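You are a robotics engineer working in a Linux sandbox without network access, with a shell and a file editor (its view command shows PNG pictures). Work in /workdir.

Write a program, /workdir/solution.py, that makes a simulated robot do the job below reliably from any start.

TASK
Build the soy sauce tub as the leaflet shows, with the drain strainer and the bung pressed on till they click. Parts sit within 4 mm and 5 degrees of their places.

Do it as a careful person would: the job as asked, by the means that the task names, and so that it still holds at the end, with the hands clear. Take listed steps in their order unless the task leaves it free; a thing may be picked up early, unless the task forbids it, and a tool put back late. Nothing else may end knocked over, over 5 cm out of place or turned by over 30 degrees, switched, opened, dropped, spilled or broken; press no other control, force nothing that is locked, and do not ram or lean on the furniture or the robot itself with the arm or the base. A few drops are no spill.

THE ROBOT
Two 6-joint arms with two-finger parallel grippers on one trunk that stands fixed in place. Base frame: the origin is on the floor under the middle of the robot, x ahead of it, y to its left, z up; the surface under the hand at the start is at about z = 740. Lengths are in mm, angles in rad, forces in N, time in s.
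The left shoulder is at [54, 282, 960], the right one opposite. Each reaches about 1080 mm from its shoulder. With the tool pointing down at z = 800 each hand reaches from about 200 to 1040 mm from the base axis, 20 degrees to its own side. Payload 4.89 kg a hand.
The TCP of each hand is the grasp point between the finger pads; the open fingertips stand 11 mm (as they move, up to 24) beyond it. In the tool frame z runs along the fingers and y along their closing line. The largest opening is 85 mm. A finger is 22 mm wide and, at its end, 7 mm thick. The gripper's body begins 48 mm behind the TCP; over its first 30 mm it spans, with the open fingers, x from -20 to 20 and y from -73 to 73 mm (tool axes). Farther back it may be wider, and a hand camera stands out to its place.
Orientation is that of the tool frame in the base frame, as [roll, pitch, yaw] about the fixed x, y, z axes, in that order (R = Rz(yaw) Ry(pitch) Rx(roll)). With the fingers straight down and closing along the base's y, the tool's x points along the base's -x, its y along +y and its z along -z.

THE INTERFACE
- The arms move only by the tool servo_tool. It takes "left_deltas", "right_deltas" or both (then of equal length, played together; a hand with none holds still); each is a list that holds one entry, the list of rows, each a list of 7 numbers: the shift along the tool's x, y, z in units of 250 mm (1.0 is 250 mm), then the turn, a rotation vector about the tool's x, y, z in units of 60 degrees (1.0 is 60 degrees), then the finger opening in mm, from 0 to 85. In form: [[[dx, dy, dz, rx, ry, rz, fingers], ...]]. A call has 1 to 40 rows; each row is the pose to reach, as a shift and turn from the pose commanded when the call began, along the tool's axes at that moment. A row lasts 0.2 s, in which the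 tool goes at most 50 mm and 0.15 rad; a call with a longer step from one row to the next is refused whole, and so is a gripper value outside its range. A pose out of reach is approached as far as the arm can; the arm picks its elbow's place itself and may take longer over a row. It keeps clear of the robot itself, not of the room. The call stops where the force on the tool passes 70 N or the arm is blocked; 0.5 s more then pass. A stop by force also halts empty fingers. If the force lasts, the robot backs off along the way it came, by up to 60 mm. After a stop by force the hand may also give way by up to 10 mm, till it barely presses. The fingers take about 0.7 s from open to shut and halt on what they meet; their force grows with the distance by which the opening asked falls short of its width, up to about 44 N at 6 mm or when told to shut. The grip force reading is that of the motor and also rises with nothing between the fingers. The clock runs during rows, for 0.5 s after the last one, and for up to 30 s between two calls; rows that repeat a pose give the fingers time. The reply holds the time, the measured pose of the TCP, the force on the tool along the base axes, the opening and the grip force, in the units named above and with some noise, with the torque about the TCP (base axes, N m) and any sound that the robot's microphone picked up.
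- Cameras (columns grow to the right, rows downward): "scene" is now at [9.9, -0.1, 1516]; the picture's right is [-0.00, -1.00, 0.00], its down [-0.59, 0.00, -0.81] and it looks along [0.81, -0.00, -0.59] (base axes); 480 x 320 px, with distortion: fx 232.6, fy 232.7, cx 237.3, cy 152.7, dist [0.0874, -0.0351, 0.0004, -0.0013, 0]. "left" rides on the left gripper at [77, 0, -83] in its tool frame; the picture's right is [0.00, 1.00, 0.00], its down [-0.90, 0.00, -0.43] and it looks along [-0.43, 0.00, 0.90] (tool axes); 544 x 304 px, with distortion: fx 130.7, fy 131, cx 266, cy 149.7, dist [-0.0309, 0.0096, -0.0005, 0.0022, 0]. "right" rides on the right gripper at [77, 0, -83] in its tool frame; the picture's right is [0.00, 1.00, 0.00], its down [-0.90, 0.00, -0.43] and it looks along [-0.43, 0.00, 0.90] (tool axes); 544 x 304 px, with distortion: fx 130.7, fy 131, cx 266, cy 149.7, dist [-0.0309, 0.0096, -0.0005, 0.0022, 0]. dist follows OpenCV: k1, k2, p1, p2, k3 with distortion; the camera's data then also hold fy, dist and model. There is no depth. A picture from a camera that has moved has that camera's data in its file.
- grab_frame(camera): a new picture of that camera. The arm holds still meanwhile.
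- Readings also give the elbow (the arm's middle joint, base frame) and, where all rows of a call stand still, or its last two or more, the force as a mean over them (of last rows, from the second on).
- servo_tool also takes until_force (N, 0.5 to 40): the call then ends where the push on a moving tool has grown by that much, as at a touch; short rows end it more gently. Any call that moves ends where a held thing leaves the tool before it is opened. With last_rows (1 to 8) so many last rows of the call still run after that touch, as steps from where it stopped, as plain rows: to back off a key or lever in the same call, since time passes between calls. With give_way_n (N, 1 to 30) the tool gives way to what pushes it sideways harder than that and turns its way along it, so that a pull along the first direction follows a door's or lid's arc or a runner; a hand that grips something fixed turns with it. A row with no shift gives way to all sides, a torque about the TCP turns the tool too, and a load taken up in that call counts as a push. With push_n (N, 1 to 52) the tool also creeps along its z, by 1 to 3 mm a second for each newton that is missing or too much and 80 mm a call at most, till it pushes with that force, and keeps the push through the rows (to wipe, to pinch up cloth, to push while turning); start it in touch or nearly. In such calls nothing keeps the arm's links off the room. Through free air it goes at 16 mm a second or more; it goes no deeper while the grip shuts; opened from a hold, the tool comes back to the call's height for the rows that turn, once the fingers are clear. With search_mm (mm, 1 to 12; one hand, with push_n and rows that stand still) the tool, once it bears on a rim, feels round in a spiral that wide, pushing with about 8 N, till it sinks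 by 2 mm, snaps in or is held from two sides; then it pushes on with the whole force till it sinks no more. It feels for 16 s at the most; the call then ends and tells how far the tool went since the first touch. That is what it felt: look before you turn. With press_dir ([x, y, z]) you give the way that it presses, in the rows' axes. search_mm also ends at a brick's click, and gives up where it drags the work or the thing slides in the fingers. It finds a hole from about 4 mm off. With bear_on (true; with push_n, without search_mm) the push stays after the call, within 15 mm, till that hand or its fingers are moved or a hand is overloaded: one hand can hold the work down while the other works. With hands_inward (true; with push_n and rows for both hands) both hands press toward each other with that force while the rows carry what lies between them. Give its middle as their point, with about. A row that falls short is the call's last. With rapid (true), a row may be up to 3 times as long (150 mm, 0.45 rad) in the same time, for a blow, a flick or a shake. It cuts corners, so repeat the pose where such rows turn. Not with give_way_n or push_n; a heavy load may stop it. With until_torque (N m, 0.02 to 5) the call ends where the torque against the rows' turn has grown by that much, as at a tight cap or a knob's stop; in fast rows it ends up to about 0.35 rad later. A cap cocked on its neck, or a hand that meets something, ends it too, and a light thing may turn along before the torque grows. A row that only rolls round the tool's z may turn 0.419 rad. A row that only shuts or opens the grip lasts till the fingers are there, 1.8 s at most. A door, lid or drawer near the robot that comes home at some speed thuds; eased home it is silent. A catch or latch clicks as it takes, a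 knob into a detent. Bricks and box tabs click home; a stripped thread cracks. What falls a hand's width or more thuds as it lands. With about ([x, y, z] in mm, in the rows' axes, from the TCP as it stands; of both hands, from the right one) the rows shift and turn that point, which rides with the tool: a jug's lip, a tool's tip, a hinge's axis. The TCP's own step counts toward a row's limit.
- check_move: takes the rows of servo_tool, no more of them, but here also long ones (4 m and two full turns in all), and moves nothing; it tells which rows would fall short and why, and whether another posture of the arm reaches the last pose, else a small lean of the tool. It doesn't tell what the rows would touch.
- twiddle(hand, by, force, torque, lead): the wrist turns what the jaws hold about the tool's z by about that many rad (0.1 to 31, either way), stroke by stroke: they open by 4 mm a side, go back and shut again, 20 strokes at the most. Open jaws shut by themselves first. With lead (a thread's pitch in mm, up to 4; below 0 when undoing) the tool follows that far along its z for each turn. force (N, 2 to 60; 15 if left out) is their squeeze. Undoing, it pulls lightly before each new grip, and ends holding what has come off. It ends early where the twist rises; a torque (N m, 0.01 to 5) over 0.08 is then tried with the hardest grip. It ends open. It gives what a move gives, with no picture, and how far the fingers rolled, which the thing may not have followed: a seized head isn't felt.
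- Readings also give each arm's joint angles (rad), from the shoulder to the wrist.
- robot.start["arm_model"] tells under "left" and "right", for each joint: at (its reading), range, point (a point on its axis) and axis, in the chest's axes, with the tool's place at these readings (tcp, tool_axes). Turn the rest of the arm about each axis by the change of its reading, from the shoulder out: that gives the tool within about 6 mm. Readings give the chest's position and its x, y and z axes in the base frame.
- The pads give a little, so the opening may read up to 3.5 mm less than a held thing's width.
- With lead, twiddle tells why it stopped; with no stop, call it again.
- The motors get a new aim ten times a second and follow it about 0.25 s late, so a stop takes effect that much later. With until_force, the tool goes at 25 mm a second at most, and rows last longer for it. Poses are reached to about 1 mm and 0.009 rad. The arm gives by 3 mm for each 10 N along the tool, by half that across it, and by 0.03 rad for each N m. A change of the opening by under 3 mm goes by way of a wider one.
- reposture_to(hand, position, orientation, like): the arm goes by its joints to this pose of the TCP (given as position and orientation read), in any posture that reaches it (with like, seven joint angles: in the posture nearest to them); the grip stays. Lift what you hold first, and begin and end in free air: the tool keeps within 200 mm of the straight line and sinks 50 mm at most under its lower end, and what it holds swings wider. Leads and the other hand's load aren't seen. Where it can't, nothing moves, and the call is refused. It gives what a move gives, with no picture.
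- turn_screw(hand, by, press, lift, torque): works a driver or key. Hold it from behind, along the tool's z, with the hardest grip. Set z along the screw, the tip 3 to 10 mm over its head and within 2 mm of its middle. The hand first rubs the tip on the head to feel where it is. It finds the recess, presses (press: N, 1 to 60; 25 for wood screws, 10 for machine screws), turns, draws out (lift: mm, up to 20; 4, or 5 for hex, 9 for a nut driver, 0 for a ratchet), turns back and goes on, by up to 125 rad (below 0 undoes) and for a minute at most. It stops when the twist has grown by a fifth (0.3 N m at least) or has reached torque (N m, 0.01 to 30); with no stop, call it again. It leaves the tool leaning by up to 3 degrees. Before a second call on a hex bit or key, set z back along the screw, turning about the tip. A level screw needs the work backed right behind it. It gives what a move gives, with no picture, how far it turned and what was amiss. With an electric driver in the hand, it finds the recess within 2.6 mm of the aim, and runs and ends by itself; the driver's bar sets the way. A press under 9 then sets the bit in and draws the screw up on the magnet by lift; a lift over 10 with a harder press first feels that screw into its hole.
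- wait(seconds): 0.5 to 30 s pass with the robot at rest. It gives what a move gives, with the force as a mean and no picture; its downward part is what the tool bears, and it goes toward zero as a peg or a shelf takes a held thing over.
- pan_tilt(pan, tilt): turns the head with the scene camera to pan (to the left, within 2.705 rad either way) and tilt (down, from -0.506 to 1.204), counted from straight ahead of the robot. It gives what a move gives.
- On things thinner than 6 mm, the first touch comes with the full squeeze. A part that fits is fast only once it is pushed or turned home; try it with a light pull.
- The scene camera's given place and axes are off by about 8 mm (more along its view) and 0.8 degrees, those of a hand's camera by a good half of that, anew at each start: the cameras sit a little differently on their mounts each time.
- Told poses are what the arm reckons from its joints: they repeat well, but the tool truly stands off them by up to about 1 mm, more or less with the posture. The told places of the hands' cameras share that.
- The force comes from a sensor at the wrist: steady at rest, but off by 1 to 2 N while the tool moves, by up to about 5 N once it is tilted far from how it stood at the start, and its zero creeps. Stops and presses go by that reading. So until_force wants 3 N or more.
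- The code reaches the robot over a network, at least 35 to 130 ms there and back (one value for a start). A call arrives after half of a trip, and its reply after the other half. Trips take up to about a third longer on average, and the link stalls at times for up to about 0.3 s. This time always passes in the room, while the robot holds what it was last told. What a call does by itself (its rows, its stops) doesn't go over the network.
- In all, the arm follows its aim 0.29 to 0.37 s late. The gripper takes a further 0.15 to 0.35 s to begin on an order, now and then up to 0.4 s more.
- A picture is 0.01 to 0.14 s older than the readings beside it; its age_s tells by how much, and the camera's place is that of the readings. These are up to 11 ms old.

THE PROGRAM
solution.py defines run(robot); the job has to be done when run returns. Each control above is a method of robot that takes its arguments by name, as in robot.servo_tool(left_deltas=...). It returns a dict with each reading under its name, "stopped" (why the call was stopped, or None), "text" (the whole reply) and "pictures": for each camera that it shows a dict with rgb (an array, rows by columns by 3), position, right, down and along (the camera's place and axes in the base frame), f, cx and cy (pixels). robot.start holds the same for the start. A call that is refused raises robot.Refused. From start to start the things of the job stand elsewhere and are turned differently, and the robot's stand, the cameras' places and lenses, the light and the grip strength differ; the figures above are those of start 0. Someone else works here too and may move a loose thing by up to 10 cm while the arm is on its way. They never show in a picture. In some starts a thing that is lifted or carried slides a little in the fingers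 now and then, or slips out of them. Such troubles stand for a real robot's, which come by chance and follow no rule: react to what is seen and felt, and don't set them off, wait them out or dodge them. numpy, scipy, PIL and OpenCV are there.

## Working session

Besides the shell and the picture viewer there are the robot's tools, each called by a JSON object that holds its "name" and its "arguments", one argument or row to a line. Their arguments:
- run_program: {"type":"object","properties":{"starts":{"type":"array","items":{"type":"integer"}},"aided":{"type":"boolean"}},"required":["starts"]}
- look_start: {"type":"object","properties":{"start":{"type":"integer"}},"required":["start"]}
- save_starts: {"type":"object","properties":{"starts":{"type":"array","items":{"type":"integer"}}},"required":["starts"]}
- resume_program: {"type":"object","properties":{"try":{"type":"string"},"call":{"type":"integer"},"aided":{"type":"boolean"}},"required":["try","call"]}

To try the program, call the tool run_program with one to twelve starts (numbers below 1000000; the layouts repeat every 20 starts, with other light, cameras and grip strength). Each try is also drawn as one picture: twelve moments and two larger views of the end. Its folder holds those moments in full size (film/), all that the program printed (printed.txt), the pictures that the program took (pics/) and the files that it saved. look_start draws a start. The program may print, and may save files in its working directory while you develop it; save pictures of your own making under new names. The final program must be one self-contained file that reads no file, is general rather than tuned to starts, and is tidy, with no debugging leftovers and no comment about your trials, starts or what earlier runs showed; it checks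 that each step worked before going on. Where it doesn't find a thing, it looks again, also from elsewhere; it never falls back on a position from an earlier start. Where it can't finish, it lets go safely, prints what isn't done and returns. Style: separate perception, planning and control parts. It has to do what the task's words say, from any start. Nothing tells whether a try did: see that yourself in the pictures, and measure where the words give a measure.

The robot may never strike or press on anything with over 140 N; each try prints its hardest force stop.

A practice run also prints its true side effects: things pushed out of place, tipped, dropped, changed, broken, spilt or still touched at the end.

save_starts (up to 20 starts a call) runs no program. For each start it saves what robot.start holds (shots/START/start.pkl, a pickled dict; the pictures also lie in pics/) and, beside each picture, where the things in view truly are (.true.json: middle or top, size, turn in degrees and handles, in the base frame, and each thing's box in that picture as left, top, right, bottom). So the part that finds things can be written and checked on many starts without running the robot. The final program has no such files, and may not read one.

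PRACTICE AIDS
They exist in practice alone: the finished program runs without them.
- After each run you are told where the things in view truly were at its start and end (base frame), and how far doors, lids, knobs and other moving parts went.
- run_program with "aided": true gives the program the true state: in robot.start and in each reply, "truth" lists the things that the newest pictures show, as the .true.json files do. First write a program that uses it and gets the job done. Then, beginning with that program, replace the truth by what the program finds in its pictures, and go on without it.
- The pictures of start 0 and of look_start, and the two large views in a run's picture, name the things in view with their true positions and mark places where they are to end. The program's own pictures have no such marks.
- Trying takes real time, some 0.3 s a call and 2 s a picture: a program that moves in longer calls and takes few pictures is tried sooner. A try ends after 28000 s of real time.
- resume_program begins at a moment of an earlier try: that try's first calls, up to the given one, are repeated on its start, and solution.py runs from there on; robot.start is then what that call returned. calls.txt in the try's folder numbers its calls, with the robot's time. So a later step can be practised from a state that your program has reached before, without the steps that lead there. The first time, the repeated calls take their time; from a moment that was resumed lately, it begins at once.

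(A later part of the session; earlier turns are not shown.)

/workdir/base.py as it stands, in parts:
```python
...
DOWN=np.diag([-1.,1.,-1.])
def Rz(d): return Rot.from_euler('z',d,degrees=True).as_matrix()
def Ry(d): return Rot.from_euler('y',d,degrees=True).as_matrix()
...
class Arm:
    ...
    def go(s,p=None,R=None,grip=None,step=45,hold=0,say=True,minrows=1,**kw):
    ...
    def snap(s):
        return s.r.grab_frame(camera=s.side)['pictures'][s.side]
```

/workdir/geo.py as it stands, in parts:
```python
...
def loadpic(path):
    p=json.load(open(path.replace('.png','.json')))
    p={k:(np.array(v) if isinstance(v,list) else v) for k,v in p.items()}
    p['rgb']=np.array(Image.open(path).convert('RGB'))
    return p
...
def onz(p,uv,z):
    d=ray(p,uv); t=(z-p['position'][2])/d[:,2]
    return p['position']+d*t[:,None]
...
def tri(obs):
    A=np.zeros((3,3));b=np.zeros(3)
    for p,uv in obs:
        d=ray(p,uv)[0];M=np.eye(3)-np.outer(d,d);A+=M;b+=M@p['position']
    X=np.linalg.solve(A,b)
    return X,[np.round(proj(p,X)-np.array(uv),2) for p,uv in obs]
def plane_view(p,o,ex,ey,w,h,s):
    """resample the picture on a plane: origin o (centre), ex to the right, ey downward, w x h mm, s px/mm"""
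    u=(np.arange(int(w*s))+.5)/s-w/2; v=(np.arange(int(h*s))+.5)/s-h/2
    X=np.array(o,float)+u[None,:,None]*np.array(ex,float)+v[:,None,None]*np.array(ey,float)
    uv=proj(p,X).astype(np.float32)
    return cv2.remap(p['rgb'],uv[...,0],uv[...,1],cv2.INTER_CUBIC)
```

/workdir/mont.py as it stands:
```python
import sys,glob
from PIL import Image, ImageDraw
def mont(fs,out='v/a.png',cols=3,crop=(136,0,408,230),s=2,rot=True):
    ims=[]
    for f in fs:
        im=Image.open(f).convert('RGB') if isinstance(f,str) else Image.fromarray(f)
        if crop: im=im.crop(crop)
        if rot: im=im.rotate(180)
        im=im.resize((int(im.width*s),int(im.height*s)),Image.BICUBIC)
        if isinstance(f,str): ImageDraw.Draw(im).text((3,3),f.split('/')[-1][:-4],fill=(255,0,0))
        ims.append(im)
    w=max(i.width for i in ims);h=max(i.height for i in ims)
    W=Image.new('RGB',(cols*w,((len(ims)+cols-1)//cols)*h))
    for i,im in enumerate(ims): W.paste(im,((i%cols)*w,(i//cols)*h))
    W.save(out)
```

View /workdir/v/a.png

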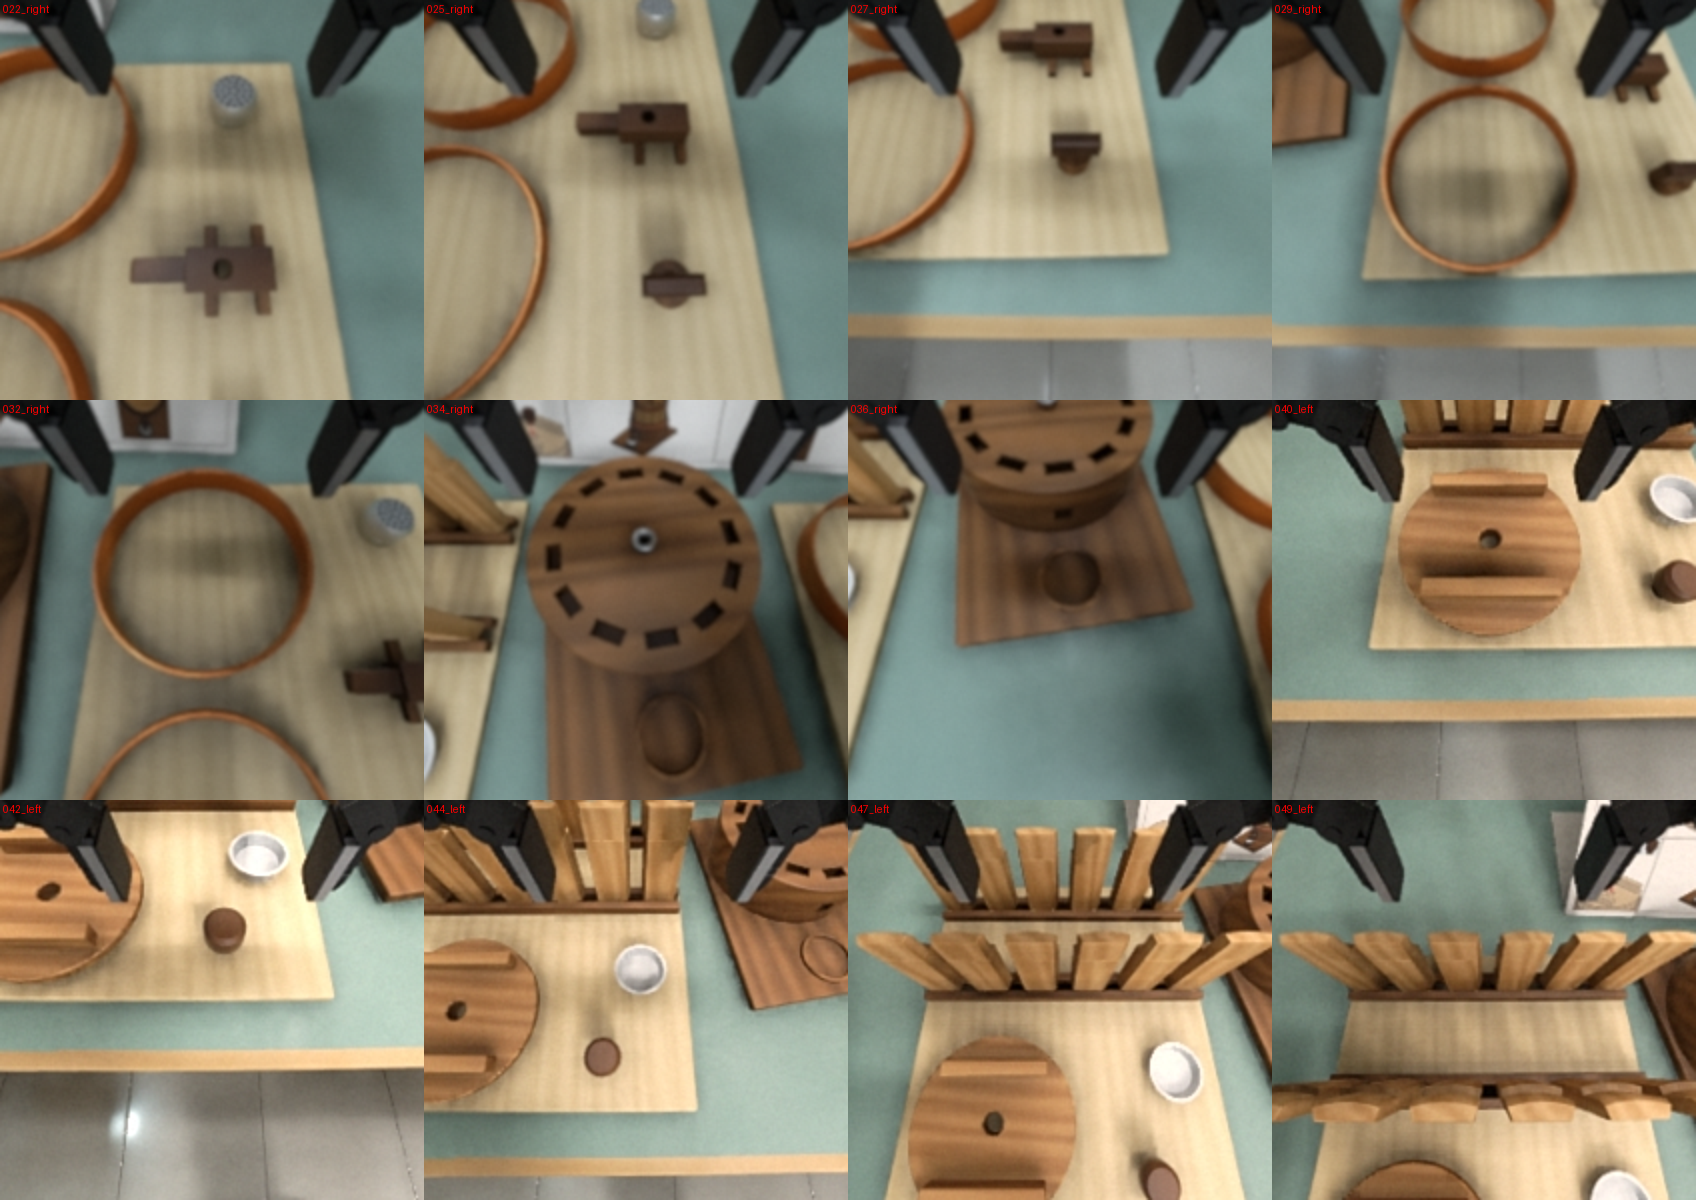

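```bash
cd /workdir; python3 -c "
from geo import *
for s in range(20):
    o=[]
    for c in ['left','right']:
        g=cv2.imread(f'shots/{s}/pics/000_{c}.png',0).astype(np.float32)
        gx=cv2.Sobel(g,cv2.CV_32F,1,0);gy=cv2.Sobel(g,cv2.CV_32F,0,1);m=np.hypot(gx,gy)
        g2=cv2.GaussianBlur(g,(0,0),2);m2=np.hypot(cv2.Sobel(g2,cv2.CV_32F,1,0),cv2.Sobel(g2,cv2.CV_32F,0,1))
        n=np.median(np.abs(g-cv2.medianBlur(g,3)))
        o.append('%s sharp %.2f noise %.2f mean %.0f'%(c,np.percentile(m,99.5)/np.percentile(m2,99.5),np.mean(np.minimum(np.abs(g-cv2.medianBlur(g,3)),5)),g.mean()))
    print(s,o)
import glob
fs=sorted(glob.glob('runs/003_start0/pics/0*_right.png'))[1:7]
P=[loadpic(f) for f in fs]
def o(i,x,y):
    x-=(i%2)*816;y-=(i//2)*456
    return P[i],(543.5-x/1.5,303.5-y/1.5)
print(tri([o(0,149,172),o(1,1066,170),o(3,1150,595),o(5,955,1021)]))
print(tri([o(1,1418,175),o(2,646,632),o(3,1497,599),o(5,1311,1024)]))
print(tri([o(3,1117,876),o(4,202,1304),o(5,858,1310)]))
print(tri([o(3,1586,908),o(4,655,1324),o(5,1323,1319)]))
"
```

```text
0 ['left sharp 2.13 noise 0.93 mean 125', 'right sharp 1.83 noise 0.47 mean 117']
1 ['left sharp 2.37 noise 1.24 mean 115', 'right sharp 2.14 noise 1.07 mean 123']
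2 ['left sharp 2.37 noise 1.21 mean 127', 'right sharp 2.20 noise 0.88 mean 115']
3 ['left sharp 2.10 noise 0.55 mean 120', 'right sharp 2.38 noise 1.03 mean 118']
4 ['left sharp 1.94 noise 0.78 mean 137', 'right sharp 2.20 noise 0.56 mean 147']
5 ['left sharp 1.86 noise 0.67 mean 129', 'right sharp 1.84 noise 0.45 mean 115']
6 ['left sharp 2.32 noise 0.67 mean 139', 'right sharp 2.29 noise 0.74 mean 143']
7 ['left sharp 2.23 noise 1.38 mean 114', 'right sharp 1.91 noise 0.52 mean 114']
8 ['left sharp 2.19 noise 0.99 mean 127', 'right sharp 2.44 noise 1.26 mean 133']
9 ['left sharp 1.94 noise 0.52 mean 121', 'right sharp 2.33 noise 1.05 mean 112']
10 ['left sharp 2.58 noise 1.49 mean 121', 'right sharp 2.26 noise 0.67 mean 122']
11 ['left sharp 1.95 noise 0.50 mean 133', 'right sharp 2.12 noise 0.67 mean 100']
12 ['left sharp 1.90 noise 0.80 mean 119', 'right sharp 1.76 noise 0.48 mean 110']
13 ['left sharp 2.39 noise 1.10 mean 144', 'right sharp 1.79 noise 0.46 mean 132']
14 ['left sharp 1.81 noise 0.58 mean 142', 'right sharp 2.12 noise 0.68 mean 137']
15 ['left sharp 2.28 noise 0.66 mean 108', 'right sharp 2.15 noise 1.25 mean 123']
16 ['left sharp 2.23 noise 0.98 mean 146', 'right sharp 1.97 noise 0.85 mean 146']
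17 ['left sharp 2.17 noise 1.42 mean 132', 'right sharp 2.11 noise 0.58 mean 130']
18 ['left sharp 2.18 noise 1.28 mean 124', 'right sharp 2.31 noise 1.18 mean 108']
19 ['left sharp 2.50 noise 1.39 mean 129', 'right sharp 2.11 noise 0.70 mean 128']
(array([1145.30616969,  126.3638064 , 1005.21612096]), [array([ 0.27, -1.25]), array([-1.11, -0.16]), array([0.89, 1.24]), array([-0.54,  0.22])])
(array([1135.66241501, -287.74047284, 1001.48972124]), [array([-0.03, -0.15]), array([-0.18,  0.14]), array([-0.21,  0.51]), array([ 0.18, -0.52])])
(array([998.87098024, 136.25482984, 746.91303782]), [array([-0.45,  0.62]), array([ 0.68, -0.08]), array([ 0.13, -0.56])])
(array([ 986.27385639, -281.19397852,  742.37961629]), [array([0.  , 0.04]), array([0.06, 0.07]), array([-0.02, -0.1 ])])
```

```bash
cd /workdir; python3 -c "
from geo import *
p=loadpic('shots/6/pics/000_scene.png')
f=lambda x,y:[90+x/2,70+(y-800)/2]
print(onz(p,[f(220,827),f(356,821)],1003)); print(onz(p,[f(356,918)],743))
p=loadpic('shots/0/pics/000_scene.png')
print(onz(p,[[630/3,312/3],[873/3,315/3]],1003)); print(onz(p,[[866/3,485/3]],743))
"
cat > e2.py <<'EOF'
def run(robot):
    R=Arm(robot,'right'); L=Arm(robot,'left')
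    TL=np.array([1165.,160,1003]); TR=np.array([1200.,-255,1003])
EOF
```

```text
[[1168.97655095  172.77788825 1003.        ]
 [1195.83831256 -251.5495825  1003.        ]]
[[1038.55383872 -256.40307913  743.        ]]
[[1143.4698147   141.07997424 1003.        ]
 [1129.67599694 -277.93500893 1003.        ]]
[[ 988.00500987 -275.16383022  743.        ]]
```

```bash
cd /workdir; python3 -c "
from geo import *
for s,ox,oy,pts in [(2,1200,0,[(1408,50),(1563,49)]),(10,0,0,[(251,19),(390,19)]),(9,0,1200,[(184,1246),(345,1243)]),(18,1200,800,[(1406,829),(1548,827)]),(8,1200,800,[(1479,878),(1619,878)]),(4,600,400,[(902,450),(1068,467)])]:
    p=loadpic(f'shots/{s}/pics/000_scene.png')
    print(s,onz(p,[[90+(x-ox)/2,70+(y-oy)/2] for x,y in pts],1003).round().tolist())
"

```

```text
2 [[1144.0, 181.0, 1003.0], [1136.0, -225.0, 1003.0]]
10 [[1124.0, 200.0, 1003.0], [1146.0, -211.0, 1003.0]]
9 [[1201.0, 251.0, 1003.0], [1209.0, -180.0, 1003.0]]
18 [[1172.0, 223.0, 1003.0], [1176.0, -202.0, 1003.0]]
8 [[1211.0, 231.0, 1003.0], [1268.0, -201.0, 1003.0]]
4 [[1214.0, 147.0, 1003.0], [1157.0, -269.0, 1003.0]]
```

```bash
cd /workdir; cat > e2.py <<'EOF'
def run(robot):
    R=Arm(robot,'right'); L=Arm(robot,'left')
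    TL=np.array([1144.,174,1003]); TR=np.array([1138.,-235,1003])
    ex=(TR-TL)/np.linalg.norm(TR-TL); yaw=np.degrees(np.arctan2(ex[0],-ex[1]))
    n=Rz(yaw)@np.array([np.cos(np.radians(30)),0,-np.sin(np.radians(30))]); up=Rz(yaw)@np.array([.5,0,.866])
    for A,spots in ((R,[(370,60,10),(290,60,10),(210,60,10),(210,150,15),(290,150,15),(370,150,15),(340,235,35),(250,235,35)]),(L,[(50,60,10),(130,60,10),(130,150,15),(50,150,15),(170,235,35)])):
        home=A.p.copy()
        sg=1 if A is L else -1
        A.go([800,-sg*-150,1050],Rz(yaw)@Ry(-50)@DOWN)
        if A is L: A.go(None,A.R@Rz(-90)); A.go(None,A.R@Rz(-89))
        else:
            print(A.rep['text'].split('\n')[-4:]); A.go(None,A.R@Rz(-90)); A.go(None,A.R@Rz(-89))
        for u,v,th in spots:
            Rt=Rz(yaw)@Ry(-(60-th))@DOWN@Rz(-179)
            c=TL+ex*u-up*v
            tcp=c-up*(50 if th<30 else 30)-n*38
            rep=A.go(tcp,Rt,until_force=6) if False else A.go(tcp,Rt)
            if np.linalg.norm(A.p-tcp)>5: print(rep['text'][-400:])
            A.snap()
        A.go([800,sg*250,1050])
        A.go(None,A.R@Rz(90)); A.go(None,A.R@Rz(89))
        A.go([600,sg*350,1050],DOWN)
EOF
cat base.py e2.py > solution.py
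```

```text
(no output)
```

{"name": "run_program", "arguments": {
  "starts": [2],
  "aided": true
}}

```text
start 2: the program ran to its end; ended at 56 s after 40 calls; force stops 0; side effects: none; picture: runs/004_start2/film.png
truly, at the start (base frame, mm): tub bottom middle [824.0, -30.0, 780.0], turned -95.0 degrees; stave middle [820.0, 355.0, 812.0], turned -90.0 degrees; stave middle [820.0, 307.0, 812.0], turned -90.0 degrees; stave middle [820.0, 259.0, 812.0], turned -90.0 degrees; stave middle [820.0, 211.0, 812.0], turned -90.0 degrees; stave middle [820.0, 163.0, 812.0], turned -90.0 degrees; stave middle [820.0, 115.0, 812.0], turned -90.0 degrees; stave middle [915.0, 355.0, 812.0], turned -90.0 degrees; stave middle [915.0, 307.0, 812.0], turned -90.0 degrees; stave middle [915.0, 259.0, 812.0], turned -90.0 degrees; stave middle [915.0, 211.0, 812.0], turned -90.0 degrees; stave middle [915.0, 163.0, 812.0], turned -90.0 degrees; stave middle [915.0, 115.0, 812.0], turned -90.0 degrees; broad hoop middle [871.0, -263.0, 763.0], turned -90.0 degrees; narrow hoop middle [701.0, -263.0, 758.0], turned -90.0 degrees; drip dish middle [738.0, 135.0, 757.0], turned -90.0 degrees
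truly, at the end (base frame, mm): tub bottom middle [824.0, -30.0, 780.0], turned -95.0 degrees; stave middle [820.0, 355.0, 812.0], turned -90.0 degrees; stave middle [820.0, 307.0, 812.0], turned -90.0 degrees; stave middle [820.0, 259.0, 812.0], turned -90.0 degrees; stave middle [820.0, 211.0, 812.0], turned -90.0 degrees; stave middle [820.0, 163.0, 812.0], turned -90.0 degrees; stave middle [820.0, 115.0, 812.0], turned -90.0 degrees; stave middle [915.0, 355.0, 812.0], turned -90.0 degrees; stave middle [915.0, 307.0, 812.0], turned -90.0 degrees; stave middle [915.0, 259.0, 812.0], turned -90.0 degrees; stave middle [915.0, 211.0, 812.0], turned -90.0 degrees; stave middle [915.0, 163.0, 812.0], turned -90.0 degrees; stave middle [915.0, 115.0, 812.0], turned -90.0 degrees; broad hoop middle [871.0, -263.0, 763.0], turned -90.0 degrees; narrow hoop middle [701.0, -263.0, 758.0], turned -90.0 degrees; drip dish middle [738.0, 135.0, 757.0], turned -90.0 degrees
elbow: [106.2, -418.1, 1382.9]
left joints allow a turn about the tool's z of: [6.109, 0.0]
chest position: [-0.1, 0.1, 959.8]
chest axes: [[1.0, 0.0, 0.0], [0.0, 1.0, -0.0001], [0.0, 0.0001, 1.0]]
head pan, tilt: [-0.037, 0.67]
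left t 44.1 to [1009.2    45.96  848.8 ] at [890.6 128.4 994.8] err [-118.6    82.44  146.  ] rot [ 7.8  -5.   -8.45] f [ 1.5 -1.1 -0.7] gap 85.2 None pics []
 [0.0, 0.6, 0.2]
right_wrist_torque: [-0.08, 0.0, 0.0]
right_finger_gap: 85.2
right_gripper_force: 0.0
right_joint angles: [-0.119, 0.108, 0.0, 1.693, 1.803, 1.576, -0.122]
right_elbow: [106.2, -418.1, 1382.9]
left joints allow a turn about the tool's z of: [6.109, 0.0]
chest position: [-0.1, 0.0, 959.8]
chest axes: [[1.0, 0.0, 0.0], [0.0, 1.0, 0.0], [0.0, 0.0, 1.0]]
head pan, tilt: [-0.037, 0.67]
left t 45.2 to [1010.37  125.95  848.8 ] at [909.2 130.4 973.1] err [-101.17    4.45  124.3 ] rot [ 7.24 -4.55 -8.5 ] f [ 0.9 -1.7 -0.1] gap 85.2 None pics []
4, -0.5]
right_wrist_torque: [-0.05, -0.1, 0.0]
right_finger_gap: 85.2
right_gripper_force: 0.0
right_joint angles: [-0.119, 0.108, 0.0, 1.693, 1.803, 1.576, -0.122]
right_elbow: [106.2, -418.1, 1382.9]
left joints allow a turn about the tool's z of: [6.109, 0.0]
chest position: [-0.0, 0.0, 959.8]
chest axes: [[1.0, 0.0, -0.0001], [0.0, 1.0, 0.0], [0.0001, 0.0, 1.0]]
head pan, tilt: [-0.037, 0.67]
left t 46.2 to [976.12   6.44 792.51] at [914.7 122.2 957.7] err [-61.42 115.76 165.19] rot [  5.74 -22.72 -10.42] f [ 1.5 -1.4  0.1] gap 85.2 None pics []
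]
right_wrist_torque: [-0.06, -0.1, 0.0]
right_finger_gap: 85.2
right_gripper_force: 0.0
right_joint angles: [-0.119, 0.108, 0.0, 1.693, 1.803, 1.576, -0.12]
right_elbow: [106.2, -418.1, 1382.9]
left joints allow a turn about the tool's z of: [6.109, 0.0]
chest position: [-0.0, -0.1, 959.8]
chest axes: [[1.0, 0.0, -0.0002], [0.0, 1.0, 0.0001], [0.0002, -0.0001, 1.0]]
head pan, tilt: [-0.037, 0.67]
left t 48.0 to [ 800.  250. 1050.] at [ 800.5  250.1 1049.2] err [ 0.5  0.1 -0.8] rot [-0.02 -0.18  0.04] f [ 1.5 -1.6 -0.2] gap 85.2 None pics []
left t 51.1 to [ 800.5  250.1 1049.2] at [ 800.1  250.1 1050. ] err [-0.4  0.   0.8] rot [ 0.04 -0.03  0.09] f [ 1.  -1.6 -0.4] gap 85.2 None pics []
left t 54.3 to [ 800.1  250.1 1050. ] at [ 799.8  250.  1050.3] err [-0.3 -0.1  0.3] rot [-0.19  0.18 -0.04] f [ 1.2 -1.2 -0.5] gap 85.2 None pics []
left t 56.4 to [ 600.  350. 1050.] at [ 599.8  350.1 1050.2] err [-0.2  0.1  0.2] rot [ 0.03 -0.29 -0.09] f [ 0.5 -0.2 -0.4] gap 85.2 None pics []
```

```bash
cd /workdir; grep -E "^(left|right) t " runs/004_start2/printed.txt | cut -c1-150;  python3 -c "
from mont import *
fs=sorted(glob.glob('runs/004_start2/pics/0*_right.png'))[1:]
mont(fs,cols=3,crop=(130,0,402,190),s=2,rot=False)
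"
```

```text
right t 2.1 to [ 800. -150. 1050.] at [ 799.3 -151.  1050. ] err [-0.7 -1.   0. ] rot [-0.13  0.33  0.13] f [-2.8 -0.4  0.3] gap 85.2 None pics []
right t 5.2 to [ 799.3 -151.  1050. ] at [ 799.8 -150.7 1049.7] err [ 0.5  0.3 -0.3] rot [ 0.36 -0.15 -0.16] f [-1.8 -0.4 -0.1] gap 85.2 None pics []
right t 8.3 to [ 799.8 -150.7 1049.7] at [ 799.7 -150.5 1049.7] err [-0.1  0.2  0. ] rot [-0.16 -0.09 -0.07] f [-2.  -0.7  0.1] gap 85.2 None pics []
right t 10.6 to [1050.67 -194.67  926.74] at [1050.9 -195.6  926.1] err [ 0.23 -0.93 -0.64] rot [ 0.07  0.2  -0.05] f [-1.9  0.  -0.3] gap 85.2 None p
right t 11.8 to [1051.85 -114.68  926.74] at [1052.  -114.   927.1] err [0.15 0.68 0.36] rot [-0.38 -0.19  0.06] f [-2.4 -0.6 -0.4] gap 85.2 None pics
right t 13.1 to [1053.02  -34.69  926.74] at [1051.6  -41.3  927.3] err [-1.42 -6.61  0.56] rot [ 0.13 -0.21  0.16] f [-1.9 -0.3 -1.1] gap 85.2 None p
right t 14.5 to [1008.02  -34.03  848.8 ] at [1007.8  -34.1  849.3] err [-0.22 -0.07  0.5 ] rot [ 0.4  -0.35  0.15] f [-2.2  0.2 -0.3] gap 85.2 None p
right t 15.9 to [1006.85 -114.02  848.8 ] at [1006.2 -114.4  848.8] err [-0.65 -0.38 -0.  ] rot [-0.06  0.3  -0.34] f [-1.8  0.1  0.4] gap 85.2 None p
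right t 18.0 to [1005.68 -194.01  848.8 ] at [1006.5 -192.1  849.4] err [0.82 1.91 0.6 ] rot [-0.27  0.31  0.09] f [-1.5  0.  -0.7] gap 85.2 None pics
right t 20.3 to [ 973.62 -163.54  792.51] at [ 973.6 -165.3  791.6] err [-0.02 -1.76 -0.91] rot [ 0.12 -0.1  -0.  ] f [-0.9  0.5 -0.2] gap 85.2 None p
right t 21.8 to [974.94 -73.55 792.51] at [974.8 -73.1 792.7] err [-0.14  0.45  0.19] rot [ 0.02 -0.1  -0.05] f [-1.2 -0.3 -0.2] gap 85.2 None pics []
right t 24.4 to [ 800. -250. 1050.] at [ 800.5 -250.  1050.4] err [0.5 0.  0.4] rot [ 0.1  -0.12  0.05] f [-1.5  0.2 -0.3] gap 85.2 None pics []
right t 27.5 to [ 800.5 -250.  1050.4] at [ 800.8 -250.  1050.8] err [0.3 0.  0.4] rot [ 0.08  0.02 -0.16] f [-0.8  0.  -0.6] gap 85.2 None pics []
right t 30.6 to [ 800.8 -250.  1050.8] at [ 801.  -250.2 1050.3] err [ 0.2 -0.2 -0.5] rot [-0.02  0.1  -0.09] f [-1.  -0.4  0.3] gap 85.2 None pics []
right t 32.3 to [ 600. -350. 1050.] at [ 599.7 -350.7 1051.2] err [-0.3 -0.7  1.2] rot [-0.21 -0.4   0.21] f [ 0.  -0.1  0.3] gap 85.2 None pics []
left t 34.6 to [ 800.  150. 1050.] at [ 799.7  149.6 1050.3] err [-0.3 -0.4  0.3] rot [-0.02  0.1   0.04] f [ 1.2 -1.4 -0.5] gap 85.2 None pics []
left t 37.7 to [ 799.7  149.6 1050.3] at [ 800.1  150.2 1050. ] err [ 0.4  0.6 -0.3] rot [-0.1  -0.2   0.11] f [ 1.1 -1.5 -0.4] gap 85.2 None pics []
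left t 40.6 to [ 800.1  150.2 1050. ] at [ 799.8  151.2 1050.3] err [-0.3  1.   0.3] rot [ 8.78  0.13 -7.64] f [ 1.2 -1.9 -0.2] gap 85.2 None pics []
left t 41.7 to [1055.37  125.29  926.74] at [ 846.7  149.  1027.7] err [-208.67   23.71  100.96] rot [ 8.28 -0.35 -7.5 ] f [ 1.3 -1.2 -0.6] gap 85.2 N
left t 42.9 to [1054.19   45.3   926.74] at [ 873.   138.3 1015.7] err [-181.19   93.     88.96] rot [ 8.23 -0.53 -7.6 ] f [ 1.2 -1.1  0. ] gap 85.2 N
left t 44.1 to [1009.2    45.96  848.8 ] at [890.6 128.4 994.8] err [-118.6    82.44  146.  ] rot [ 7.8  -5.   -8.45] f [ 1.5 -1.1 -0.7] gap 85.2 None
left t 45.2 to [1010.37  125.95  848.8 ] at [909.2 130.4 973.1] err [-101.17    4.45  124.3 ] rot [ 7.24 -4.55 -8.5 ] f [ 0.9 -1.7 -0.1] gap 85.2 None
left t 46.2 to [976.12   6.44 792.51] at [914.7 122.2 957.7] err [-61.42 115.76 165.19] rot [  5.74 -22.72 -10.42] f [ 1.5 -1.4  0.1] gap 85.2 None pi
left t 48.0 to [ 800.  250. 1050.] at [ 800.5  250.1 1049.2] err [ 0.5  0.1 -0.8] rot [-0.02 -0.18  0.04] f [ 1.5 -1.6 -0.2] gap 85.2 None pics []
left t 51.1 to [ 800.5  250.1 1049.2] at [ 800.1  250.1 1050. ] err [-0.4  0.   0.8] rot [ 0.04 -0.03  0.09] f [ 1.  -1.6 -0.4] gap 85.2 None pics []
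left t 54.3 to [ 800.1  250.1 1050. ] at [ 799.8  250.  1050.3] err [-0.3 -0.1  0.3] rot [-0.19  0.18 -0.04] f [ 1.2 -1.2 -0.5] gap 85.2 None pics []
left t 56.4 to [ 600.  350. 1050.] at [ 599.8  350.1 1050.2] err [-0.2  0.1  0.2] rot [ 0.03 -0.29 -0.09] f [ 0.5 -0.2 -0.4] gap 85.2 None pics []
```

View /workdir/v/a.png

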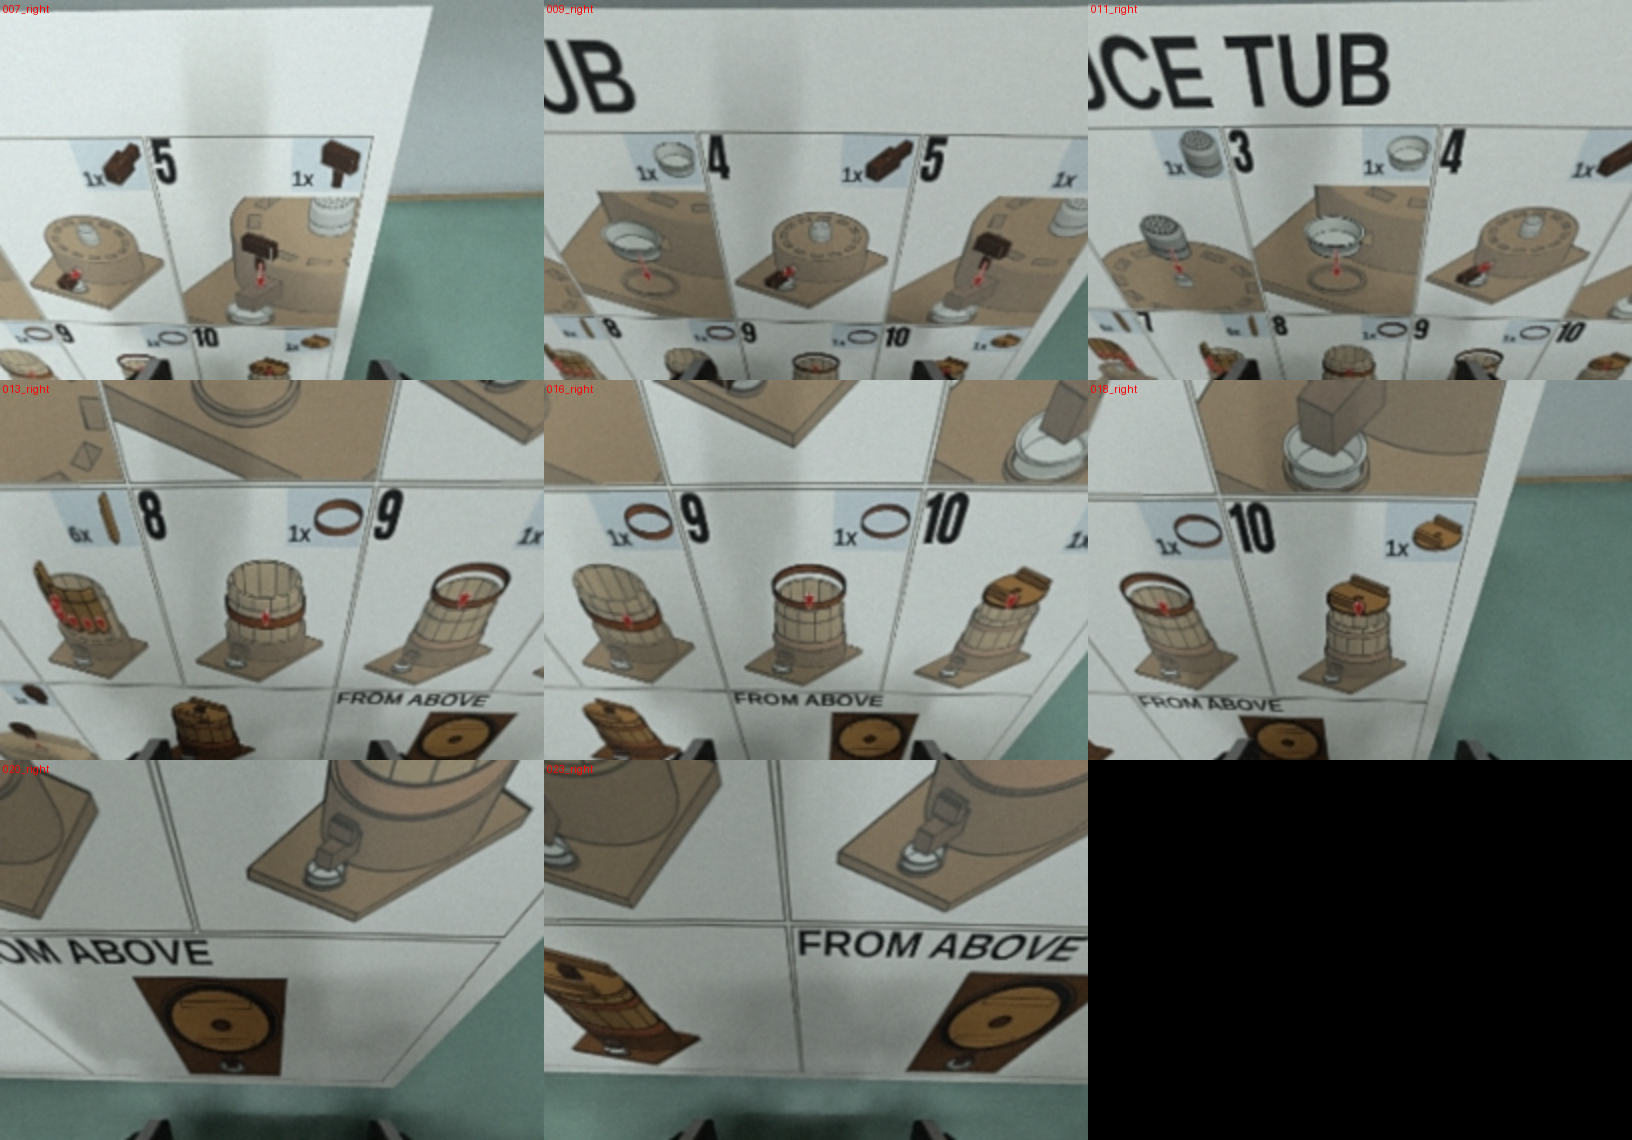

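```bash
cd /workdir; cat > e2.py <<'EOF'
def run(robot):
    R=Arm(robot,'right'); L=Arm(robot,'left')
    TL=np.array([1144.,174,1003]); TR=np.array([1138.,-235,1003])
    ex=(TR-TL)/np.linalg.norm(TR-TL); yaw=np.degrees(np.arctan2(ex[0],-ex[1]))
    n=Rz(yaw)@np.array([np.cos(np.radians(30)),0,-np.sin(np.radians(30))]); up=Rz(yaw)@np.array([.5,0,.866])
    for A,spots in ((R,[(370,65,35),(290,65,35),(370,145,35),(290,145,35),(210,145,35),(325,240,25),(325,225,25),(325,255,20)]),(L,[(130,65,35),(50,145,35),(130,145,35),(165,230,25),(50,235,25)])):
        sg=1 if A is L else -1
        A.go([800,-sg*-150,1050],Rz(yaw)@Ry(-50)@DOWN,say=False)
        roll=160 if A is L else -175
        A.go(None,A.R@Rz(roll/2),say=False); A.go(None,A.R@Rz(roll/2),say=False)
        for u,v,th in spots:
            Rt=Rz(yaw)@Ry(-(60-th))@DOWN@Rz(roll)
            c=TL+ex*u-up*v
            tcp=c+up*(10)-n*(85 if th<30 else 72)-Rt@np.array([77,0,-83])
            print('tcp height',(c-tcp)@n)
            if (c-tcp)@n<30: tcp-=n*(30-(c-tcp)@n)
            if tcp[2]<785: tcp+=up*(785-tcp[2])/.866
            rep=A.go(tcp,Rt)
            A.snap()
        A.go([800,sg*250,1050],say=False)
        A.go(None,A.R@Rz(-roll/2),say=False); A.go(None,A.R@Rz(-roll/2),say=False)
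        A.go([600,sg*350,1050],DOWN,say=False)
EOF
cat base.py e2.py > solution.py
```

```text
(no output)
```

{"name": "run_program", "arguments": {
  "starts": [2],
  "aided": true
}}

```text
start 2: the program ran to its end; ended at 56 s after 40 calls; force stops 0; side effects: none; picture: runs/005_start2/film.png
truly, at the start (base frame, mm): tub bottom middle [824.0, -30.0, 780.0], turned -95.0 degrees; stave middle [820.0, 355.0, 812.0], turned -90.0 degrees; stave middle [820.0, 307.0, 812.0], turned -90.0 degrees; stave middle [820.0, 259.0, 812.0], turned -90.0 degrees; stave middle [820.0, 211.0, 812.0], turned -90.0 degrees; stave middle [820.0, 163.0, 812.0], turned -90.0 degrees; stave middle [820.0, 115.0, 812.0], turned -90.0 degrees; stave middle [915.0, 355.0, 812.0], turned -90.0 degrees; stave middle [915.0, 307.0, 812.0], turned -90.0 degrees; stave middle [915.0, 259.0, 812.0], turned -90.0 degrees; stave middle [915.0, 211.0, 812.0], turned -90.0 degrees; stave middle [915.0, 163.0, 812.0], turned -90.0 degrees; stave middle [915.0, 115.0, 812.0], turned -90.0 degrees; broad hoop middle [871.0, -263.0, 763.0], turned -90.0 degrees; narrow hoop middle [701.0, -263.0, 758.0], turned -90.0 degrees; drip dish middle [738.0, 135.0, 757.0], turned -90.0 degrees
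truly, at the end (base frame, mm): tub bottom middle [823.0, -30.0, 780.0], turned -95.0 degrees; stave middle [816.0, 379.0, 814.0], turned -92.0 degrees; stave middle [816.0, 333.0, 814.0], turned -92.0 degrees; stave middle [829.0, 292.0, 814.0], turned -83.0 degrees; stave middle [828.0, 247.0, 814.0], turned -85.0 degrees; stave middle [807.0, 205.0, 806.0], turned -108.0 degrees; stave middle [820.0, 115.0, 812.0], turned -90.0 degrees; stave middle [903.0, 430.0, 755.0], turned 17.0 degrees; stave middle [964.0, 406.0, 748.0], turned 22.0 degrees; stave middle [910.0, 299.0, 812.0], turned -94.0 degrees; stave middle [922.0, 255.0, 814.0], turned -86.0 degrees; stave middle [913.0, 212.0, 813.0], turned -94.0 degrees; stave middle [875.0, 168.0, 765.0], turned -162.0 degrees; broad hoop middle [871.0, -263.0, 763.0], turned -90.0 degrees; narrow hoop middle [701.0, -263.0, 758.0], turned -90.0 degrees; drip dish middle [738.0, 135.0, 757.0], turned -90.0 degrees
tcp height 48.007576278023166
right t 10.3 to [1014.39 -187.43  883.73] at [1013.9 -186.7  883.1] err [-0.49  0.73 -0.63] rot [-0.3   0.12 -0.09] f [-1.2  0.4  0.1] gap 85.2 None pics []
tcp height 48.007576278023166
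right t 12.0 to [1015.56 -107.44  883.73] at [1016.  -107.5  885. ] err [ 0.44 -0.06  1.27] rot [ 0.25 -0.11  0.29] f [-1.9  0.  -0.4] gap 85.2 None pics []
tcp height 48.007576278023166
right t 13.6 to [ 974.39 -186.84  814.45] at [ 973.6 -186.6  813.8] err [-0.79  0.24 -0.65] rot [-0.09  0.1  -0.17] f [-1.3 -0.2  0.1] gap 85.2 None pics []
tcp height 48.007576278023166
right t 14.9 to [ 975.57 -106.85  814.45] at [ 975.2 -107.5  814.6] err [-0.37 -0.65  0.15] rot [-0.2   0.11 -0.27] f [-0.7  0.3 -0.3] gap 85.2 None pics []
tcp height 48.007576278023166
right t 16.2 to [976.74 -26.86 814.45] at [976.4 -26.9 814.7] err [-0.34 -0.04  0.25] rot [0.37 0.05 0.33] f [-0.9 -0.2  0.2] gap 85.2 None pics []
tcp height 42.19410217507402
right t 17.8 to [ 964.76 -141.69  785.  ] at [ 965.2 -141.6  785.5] err [0.44 0.09 0.5 ] rot [-0.01 -0.33 -0.03] f [-0.5 -0.2 -0.5] gap 85.2 None pics []
tcp height 42.19410217507402
right t 18.8 to [ 964.76 -141.69  785.  ] at [ 965.2 -141.7  784.4] err [ 0.44 -0.01 -0.6 ] rot [-0.03  0.25 -0.04] f [-1.2  0.1  0.3] gap 85.2 None pics []
tcp height 33.24072176931145
right t 20.0 to [ 975.1  -141.85  785.  ] at [ 973.6 -141.8  785.8] err [-1.5   0.05  0.8 ] rot [-0.19 -0.27  0.01] f [-2.1  0.  -0.6] gap 85.2 None pics []
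tcp height 45.512140246664615
left t 40.5 to [1021.37   19.45  885.57] at [996.2  34.1 903.3] err [-25.17  14.65  17.73] rot [-0.32 -2.94  0.21] f [ 0.4 -0.8  0.1] gap 85.2 None pics []
tcp height 45.512140246664615
left t 42.0 to [982.54 100.02 816.29] at [982.  100.5 816.6] err [-0.54  0.48  0.31] rot [-0.18 -0.17 -0.23] f [-0.1 -1.2  1.9] gap 85.2 None pics []
tcp height 45.512140246664615
left t 43.2 to [981.37  20.03 816.29] at [982.1  19.9 815.3] err [ 0.73 -0.13 -0.99] rot [ 0.31  0.14 -0.15] f [ 0.1 -1.1 -0.5] gap 85.2 None pics []
tcp height 40.35543382850268
left t 44.5 to [968.75 -14.79 785.  ] at [971.5 -11.5 791.4] err [2.75 3.29 6.4 ] rot [ 0.22  0.29 -0.4 ] f [9.3 8.2 9.3] gap 85.6 None pics []
tcp height 40.35543382850268
left t 45.9 to [970.44 100.2  785.  ] at [966.   96.4 778.1] err [-4.44 -3.8  -6.9 ] rot [-0.07  0.11  0.59] f [ 0.8 -1.1  0.3] gap 85.2 None pics []
```

```bash
cd /workdir; python3 -c "
from geo import *
from mont import *
TL=np.array([1144.,174,1003]); TR=np.array([1138.,-235,1003])
ex=(TR-TL)/np.linalg.norm(TR-TL); up=np.array([.5,0,.866])
fs=sorted(glob.glob('runs/005_start2/pics/0*_right.png'))[1:]+sorted(glob.glob('runs/005_start2/pics/0*_left.png'))[1:]
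sp=[(370,65),(290,65),(370,150),(290,150),(210,150),(325,240),(325,240),(325,240),(130,65),(50,150),(130,150),(165,240),(50,240)]
ims=[]
for i,(f,(u,v)) in enumerate(zip(fs,sp)):
    if i in (5,6,3,4): continue
    ims.append(plane_view(loadpic(f),TL+ex*u-up*(v+8),ex,-up,100,110,4.5))
mont(ims,cols=3,crop=None,s=1,rot=False)
"
```

```text
(no output)
```

View /workdir/v/a.png

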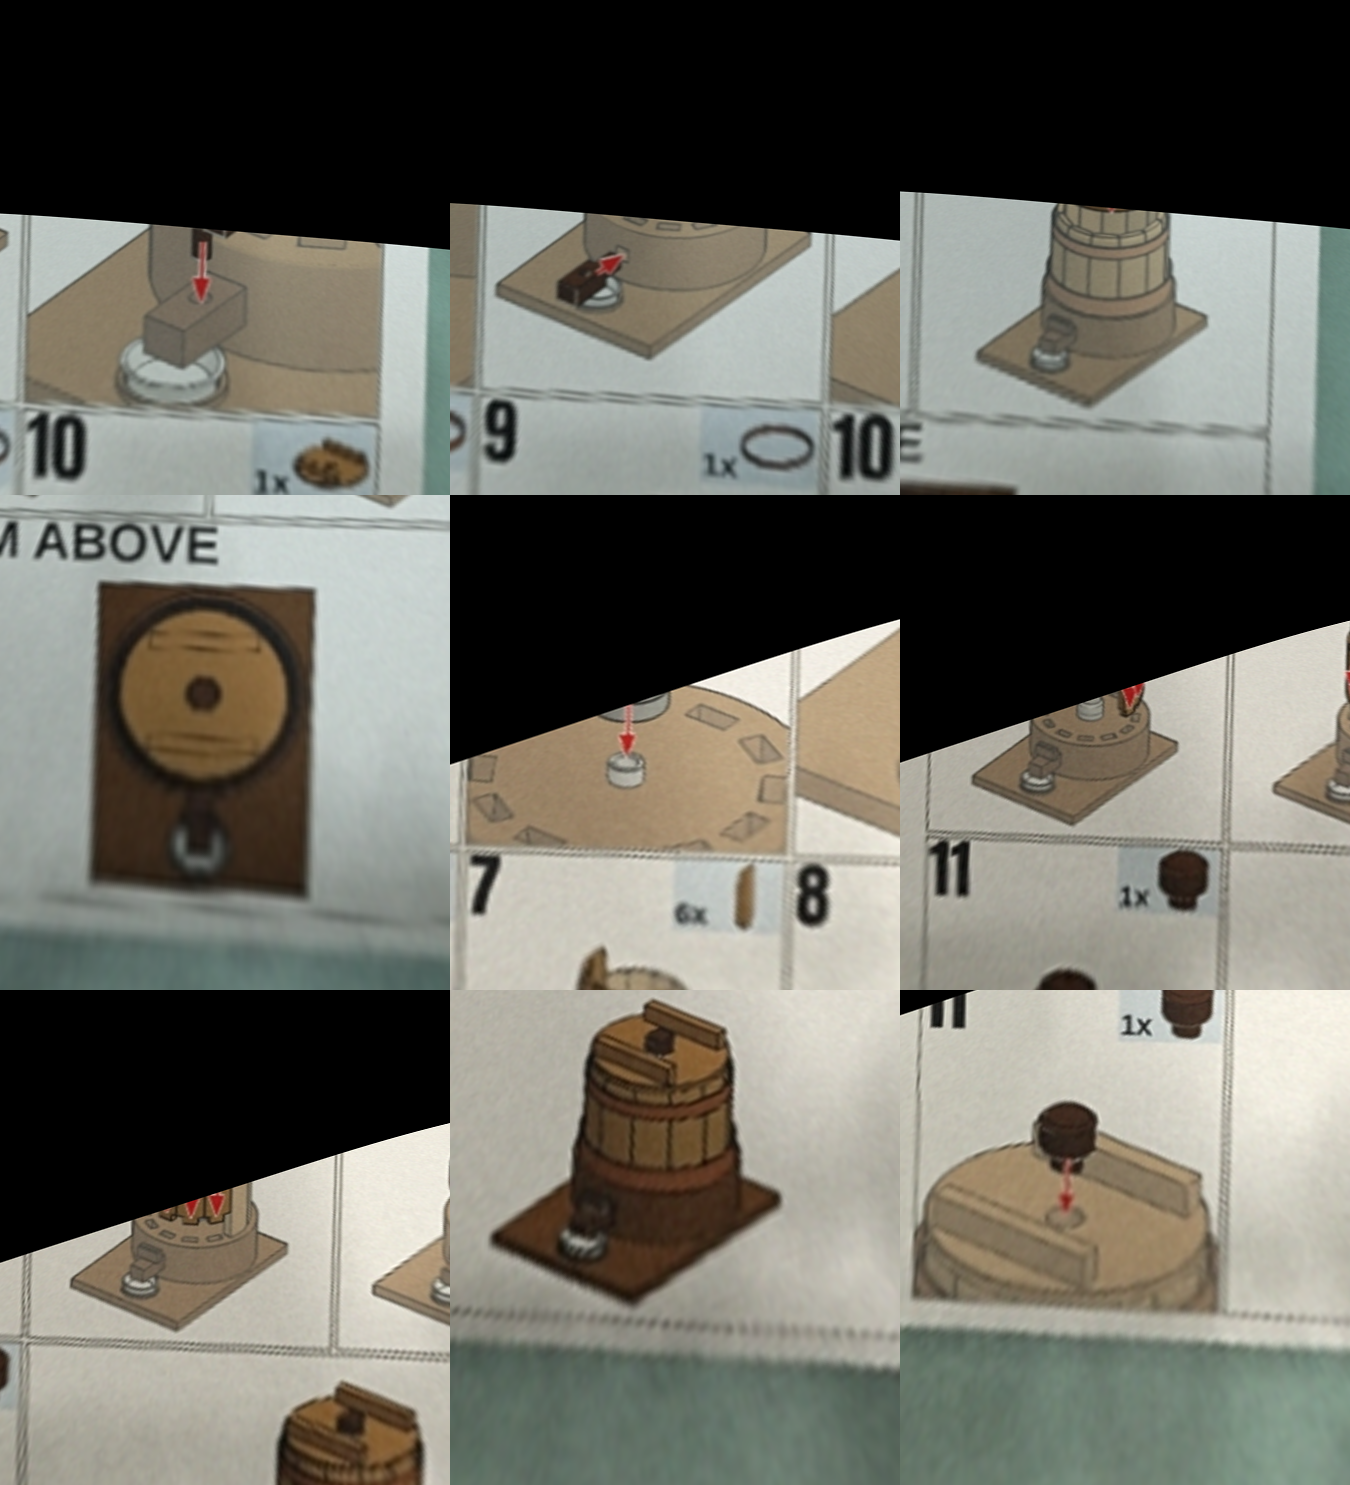

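```bash
cd /workdir; cat > e3.py <<'EOF'
CAM=np.array([77,0,-83.])
def run(robot):
    R=Arm(robot,'right'); L=Arm(robot,'left')
    TL=np.array([1144.,174,1003]); TR=np.array([1138.,-235,1003])
    ex=(TR-TL)/np.linalg.norm(TR-TL); yaw=np.degrees(np.arctan2(ex[0],-ex[1]))
    n=Rz(yaw)@np.array([np.cos(np.radians(30)),0,-np.sin(np.radians(30))]); up=Rz(yaw)@np.array([.5,0,.866])
    for A,spots in ((R,[(370,25,35),(370,105,35),(290,105,35)]),(L,[(50,100,35),(125,100,35)])):
        sg=1 if A is L else -1
        A.go([800,-sg*-150,1050],Rz(yaw)@Ry(-50)@DOWN,say=False)
        roll=165 if A is L else -175
        A.go(None,A.R@Rz(roll/2),say=False); A.go(None,A.R@Rz(roll/2),say=False)
        for u,v,th in spots:
            Rt=Rz(yaw)@Ry(-(60-th))@DOWN@Rz(roll)
            c=TL+ex*u-up*v
            tcp=c+up*(10)-n*72-Rt@CAM
            A.go([tcp[0]-20,tcp[1],max(A.p[2],900)],Rt,say=False)
            A.go(tcp,Rt); A.snap()
        A.go([950,A.p[1],1000],say=False)
        A.go([800,sg*250,1050],say=False)
        A.go(None,A.R@Rz(-roll/2),say=False); A.go(None,A.R@Rz(-roll/2),say=False)
        A.go([600,sg*350,1050],DOWN,say=False)
    # parts
    def look(A,name,p,yaw=0,pitch=0,via=None):
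        if via: A.go([A.p[0],A.p[1],via],say=False); A.go([p[0],p[1],via],Rz(yaw)@Ry(-pitch)@DOWN,say=False)
        A.go(p,Rz(yaw)@Ry(-pitch)@DOWN,say=False); pic=A.snap(); print(name,A.p,A.f)
        pickle.dump(pic,open(name+'.pkl','wb'))
    look(R,'sp_top',[835,-385,815],via=900); look(R,'sp_top2',[815,-385,815]); look(R,'key_top',[735,-395,820])
    look(R,'st_top',[950,-395,805],via=850); look(R,'st_top2',[920,-395,805])
    look(R,'st_side',[880,-395,800],pitch=40,via=880)
    look(R,'sp_side',[755,-385,820],pitch=40,via=880)
    look(R,'key_side',[655,-395,785],pitch=55,via=880)
    look(R,'hoop_side',[640,-263,790],pitch=55,via=880)
    look(R,'sp_end',[772,-425,790],yaw=90,pitch=45,via=900)
    look(R,'key_end',[680,-425,790],yaw=90,pitch=45,via=900)
    look(R,'st_end',[897,-425,790],yaw=90,pitch=45,via=900)
    look(R,'tub_top',[915,-35,860],via=950); look(R,'tub_top2',[880,-35,850]); look(R,'tub_top3',[850,-35,850])
    look(R,'ring_top',[780,-25,845])
    look(R,'tub_front',[750,-22,790],pitch=55,via=900)
    look(R,'tub_front2',[790,-25,850],pitch=55)
    R.go([650,-300,1000],DOWN)
    look(L,'lid_top',[745,295,810],via=950); look(L,'lid_top2',[700,295,810]); look(L,'bung_top',[705,168,810]); look(L,'dish_top',[775,135,800])
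    look(L,'bung_side',[625,168,785],pitch=55,via=900)
    look(L,'lid_side',[600,295,790],pitch=55,via=900)
    look(L,'stave_front',[785,235,830],pitch=55,via=900)
    look(L,'stave_front2',[785,235,880],pitch=55)
    look(L,'stave_top',[880,235,900],via=950)
    look(L,'stave_side',[820,410,810],yaw=-90,pitch=50,via=950)
    look(L,'lid_end',[683,395,790],yaw=-90,pitch=50,via=950)
    L.go([650,350,1000],DOWN)
EOF
cat base.py e3.py > solution.py
```

```text
(no output)
```

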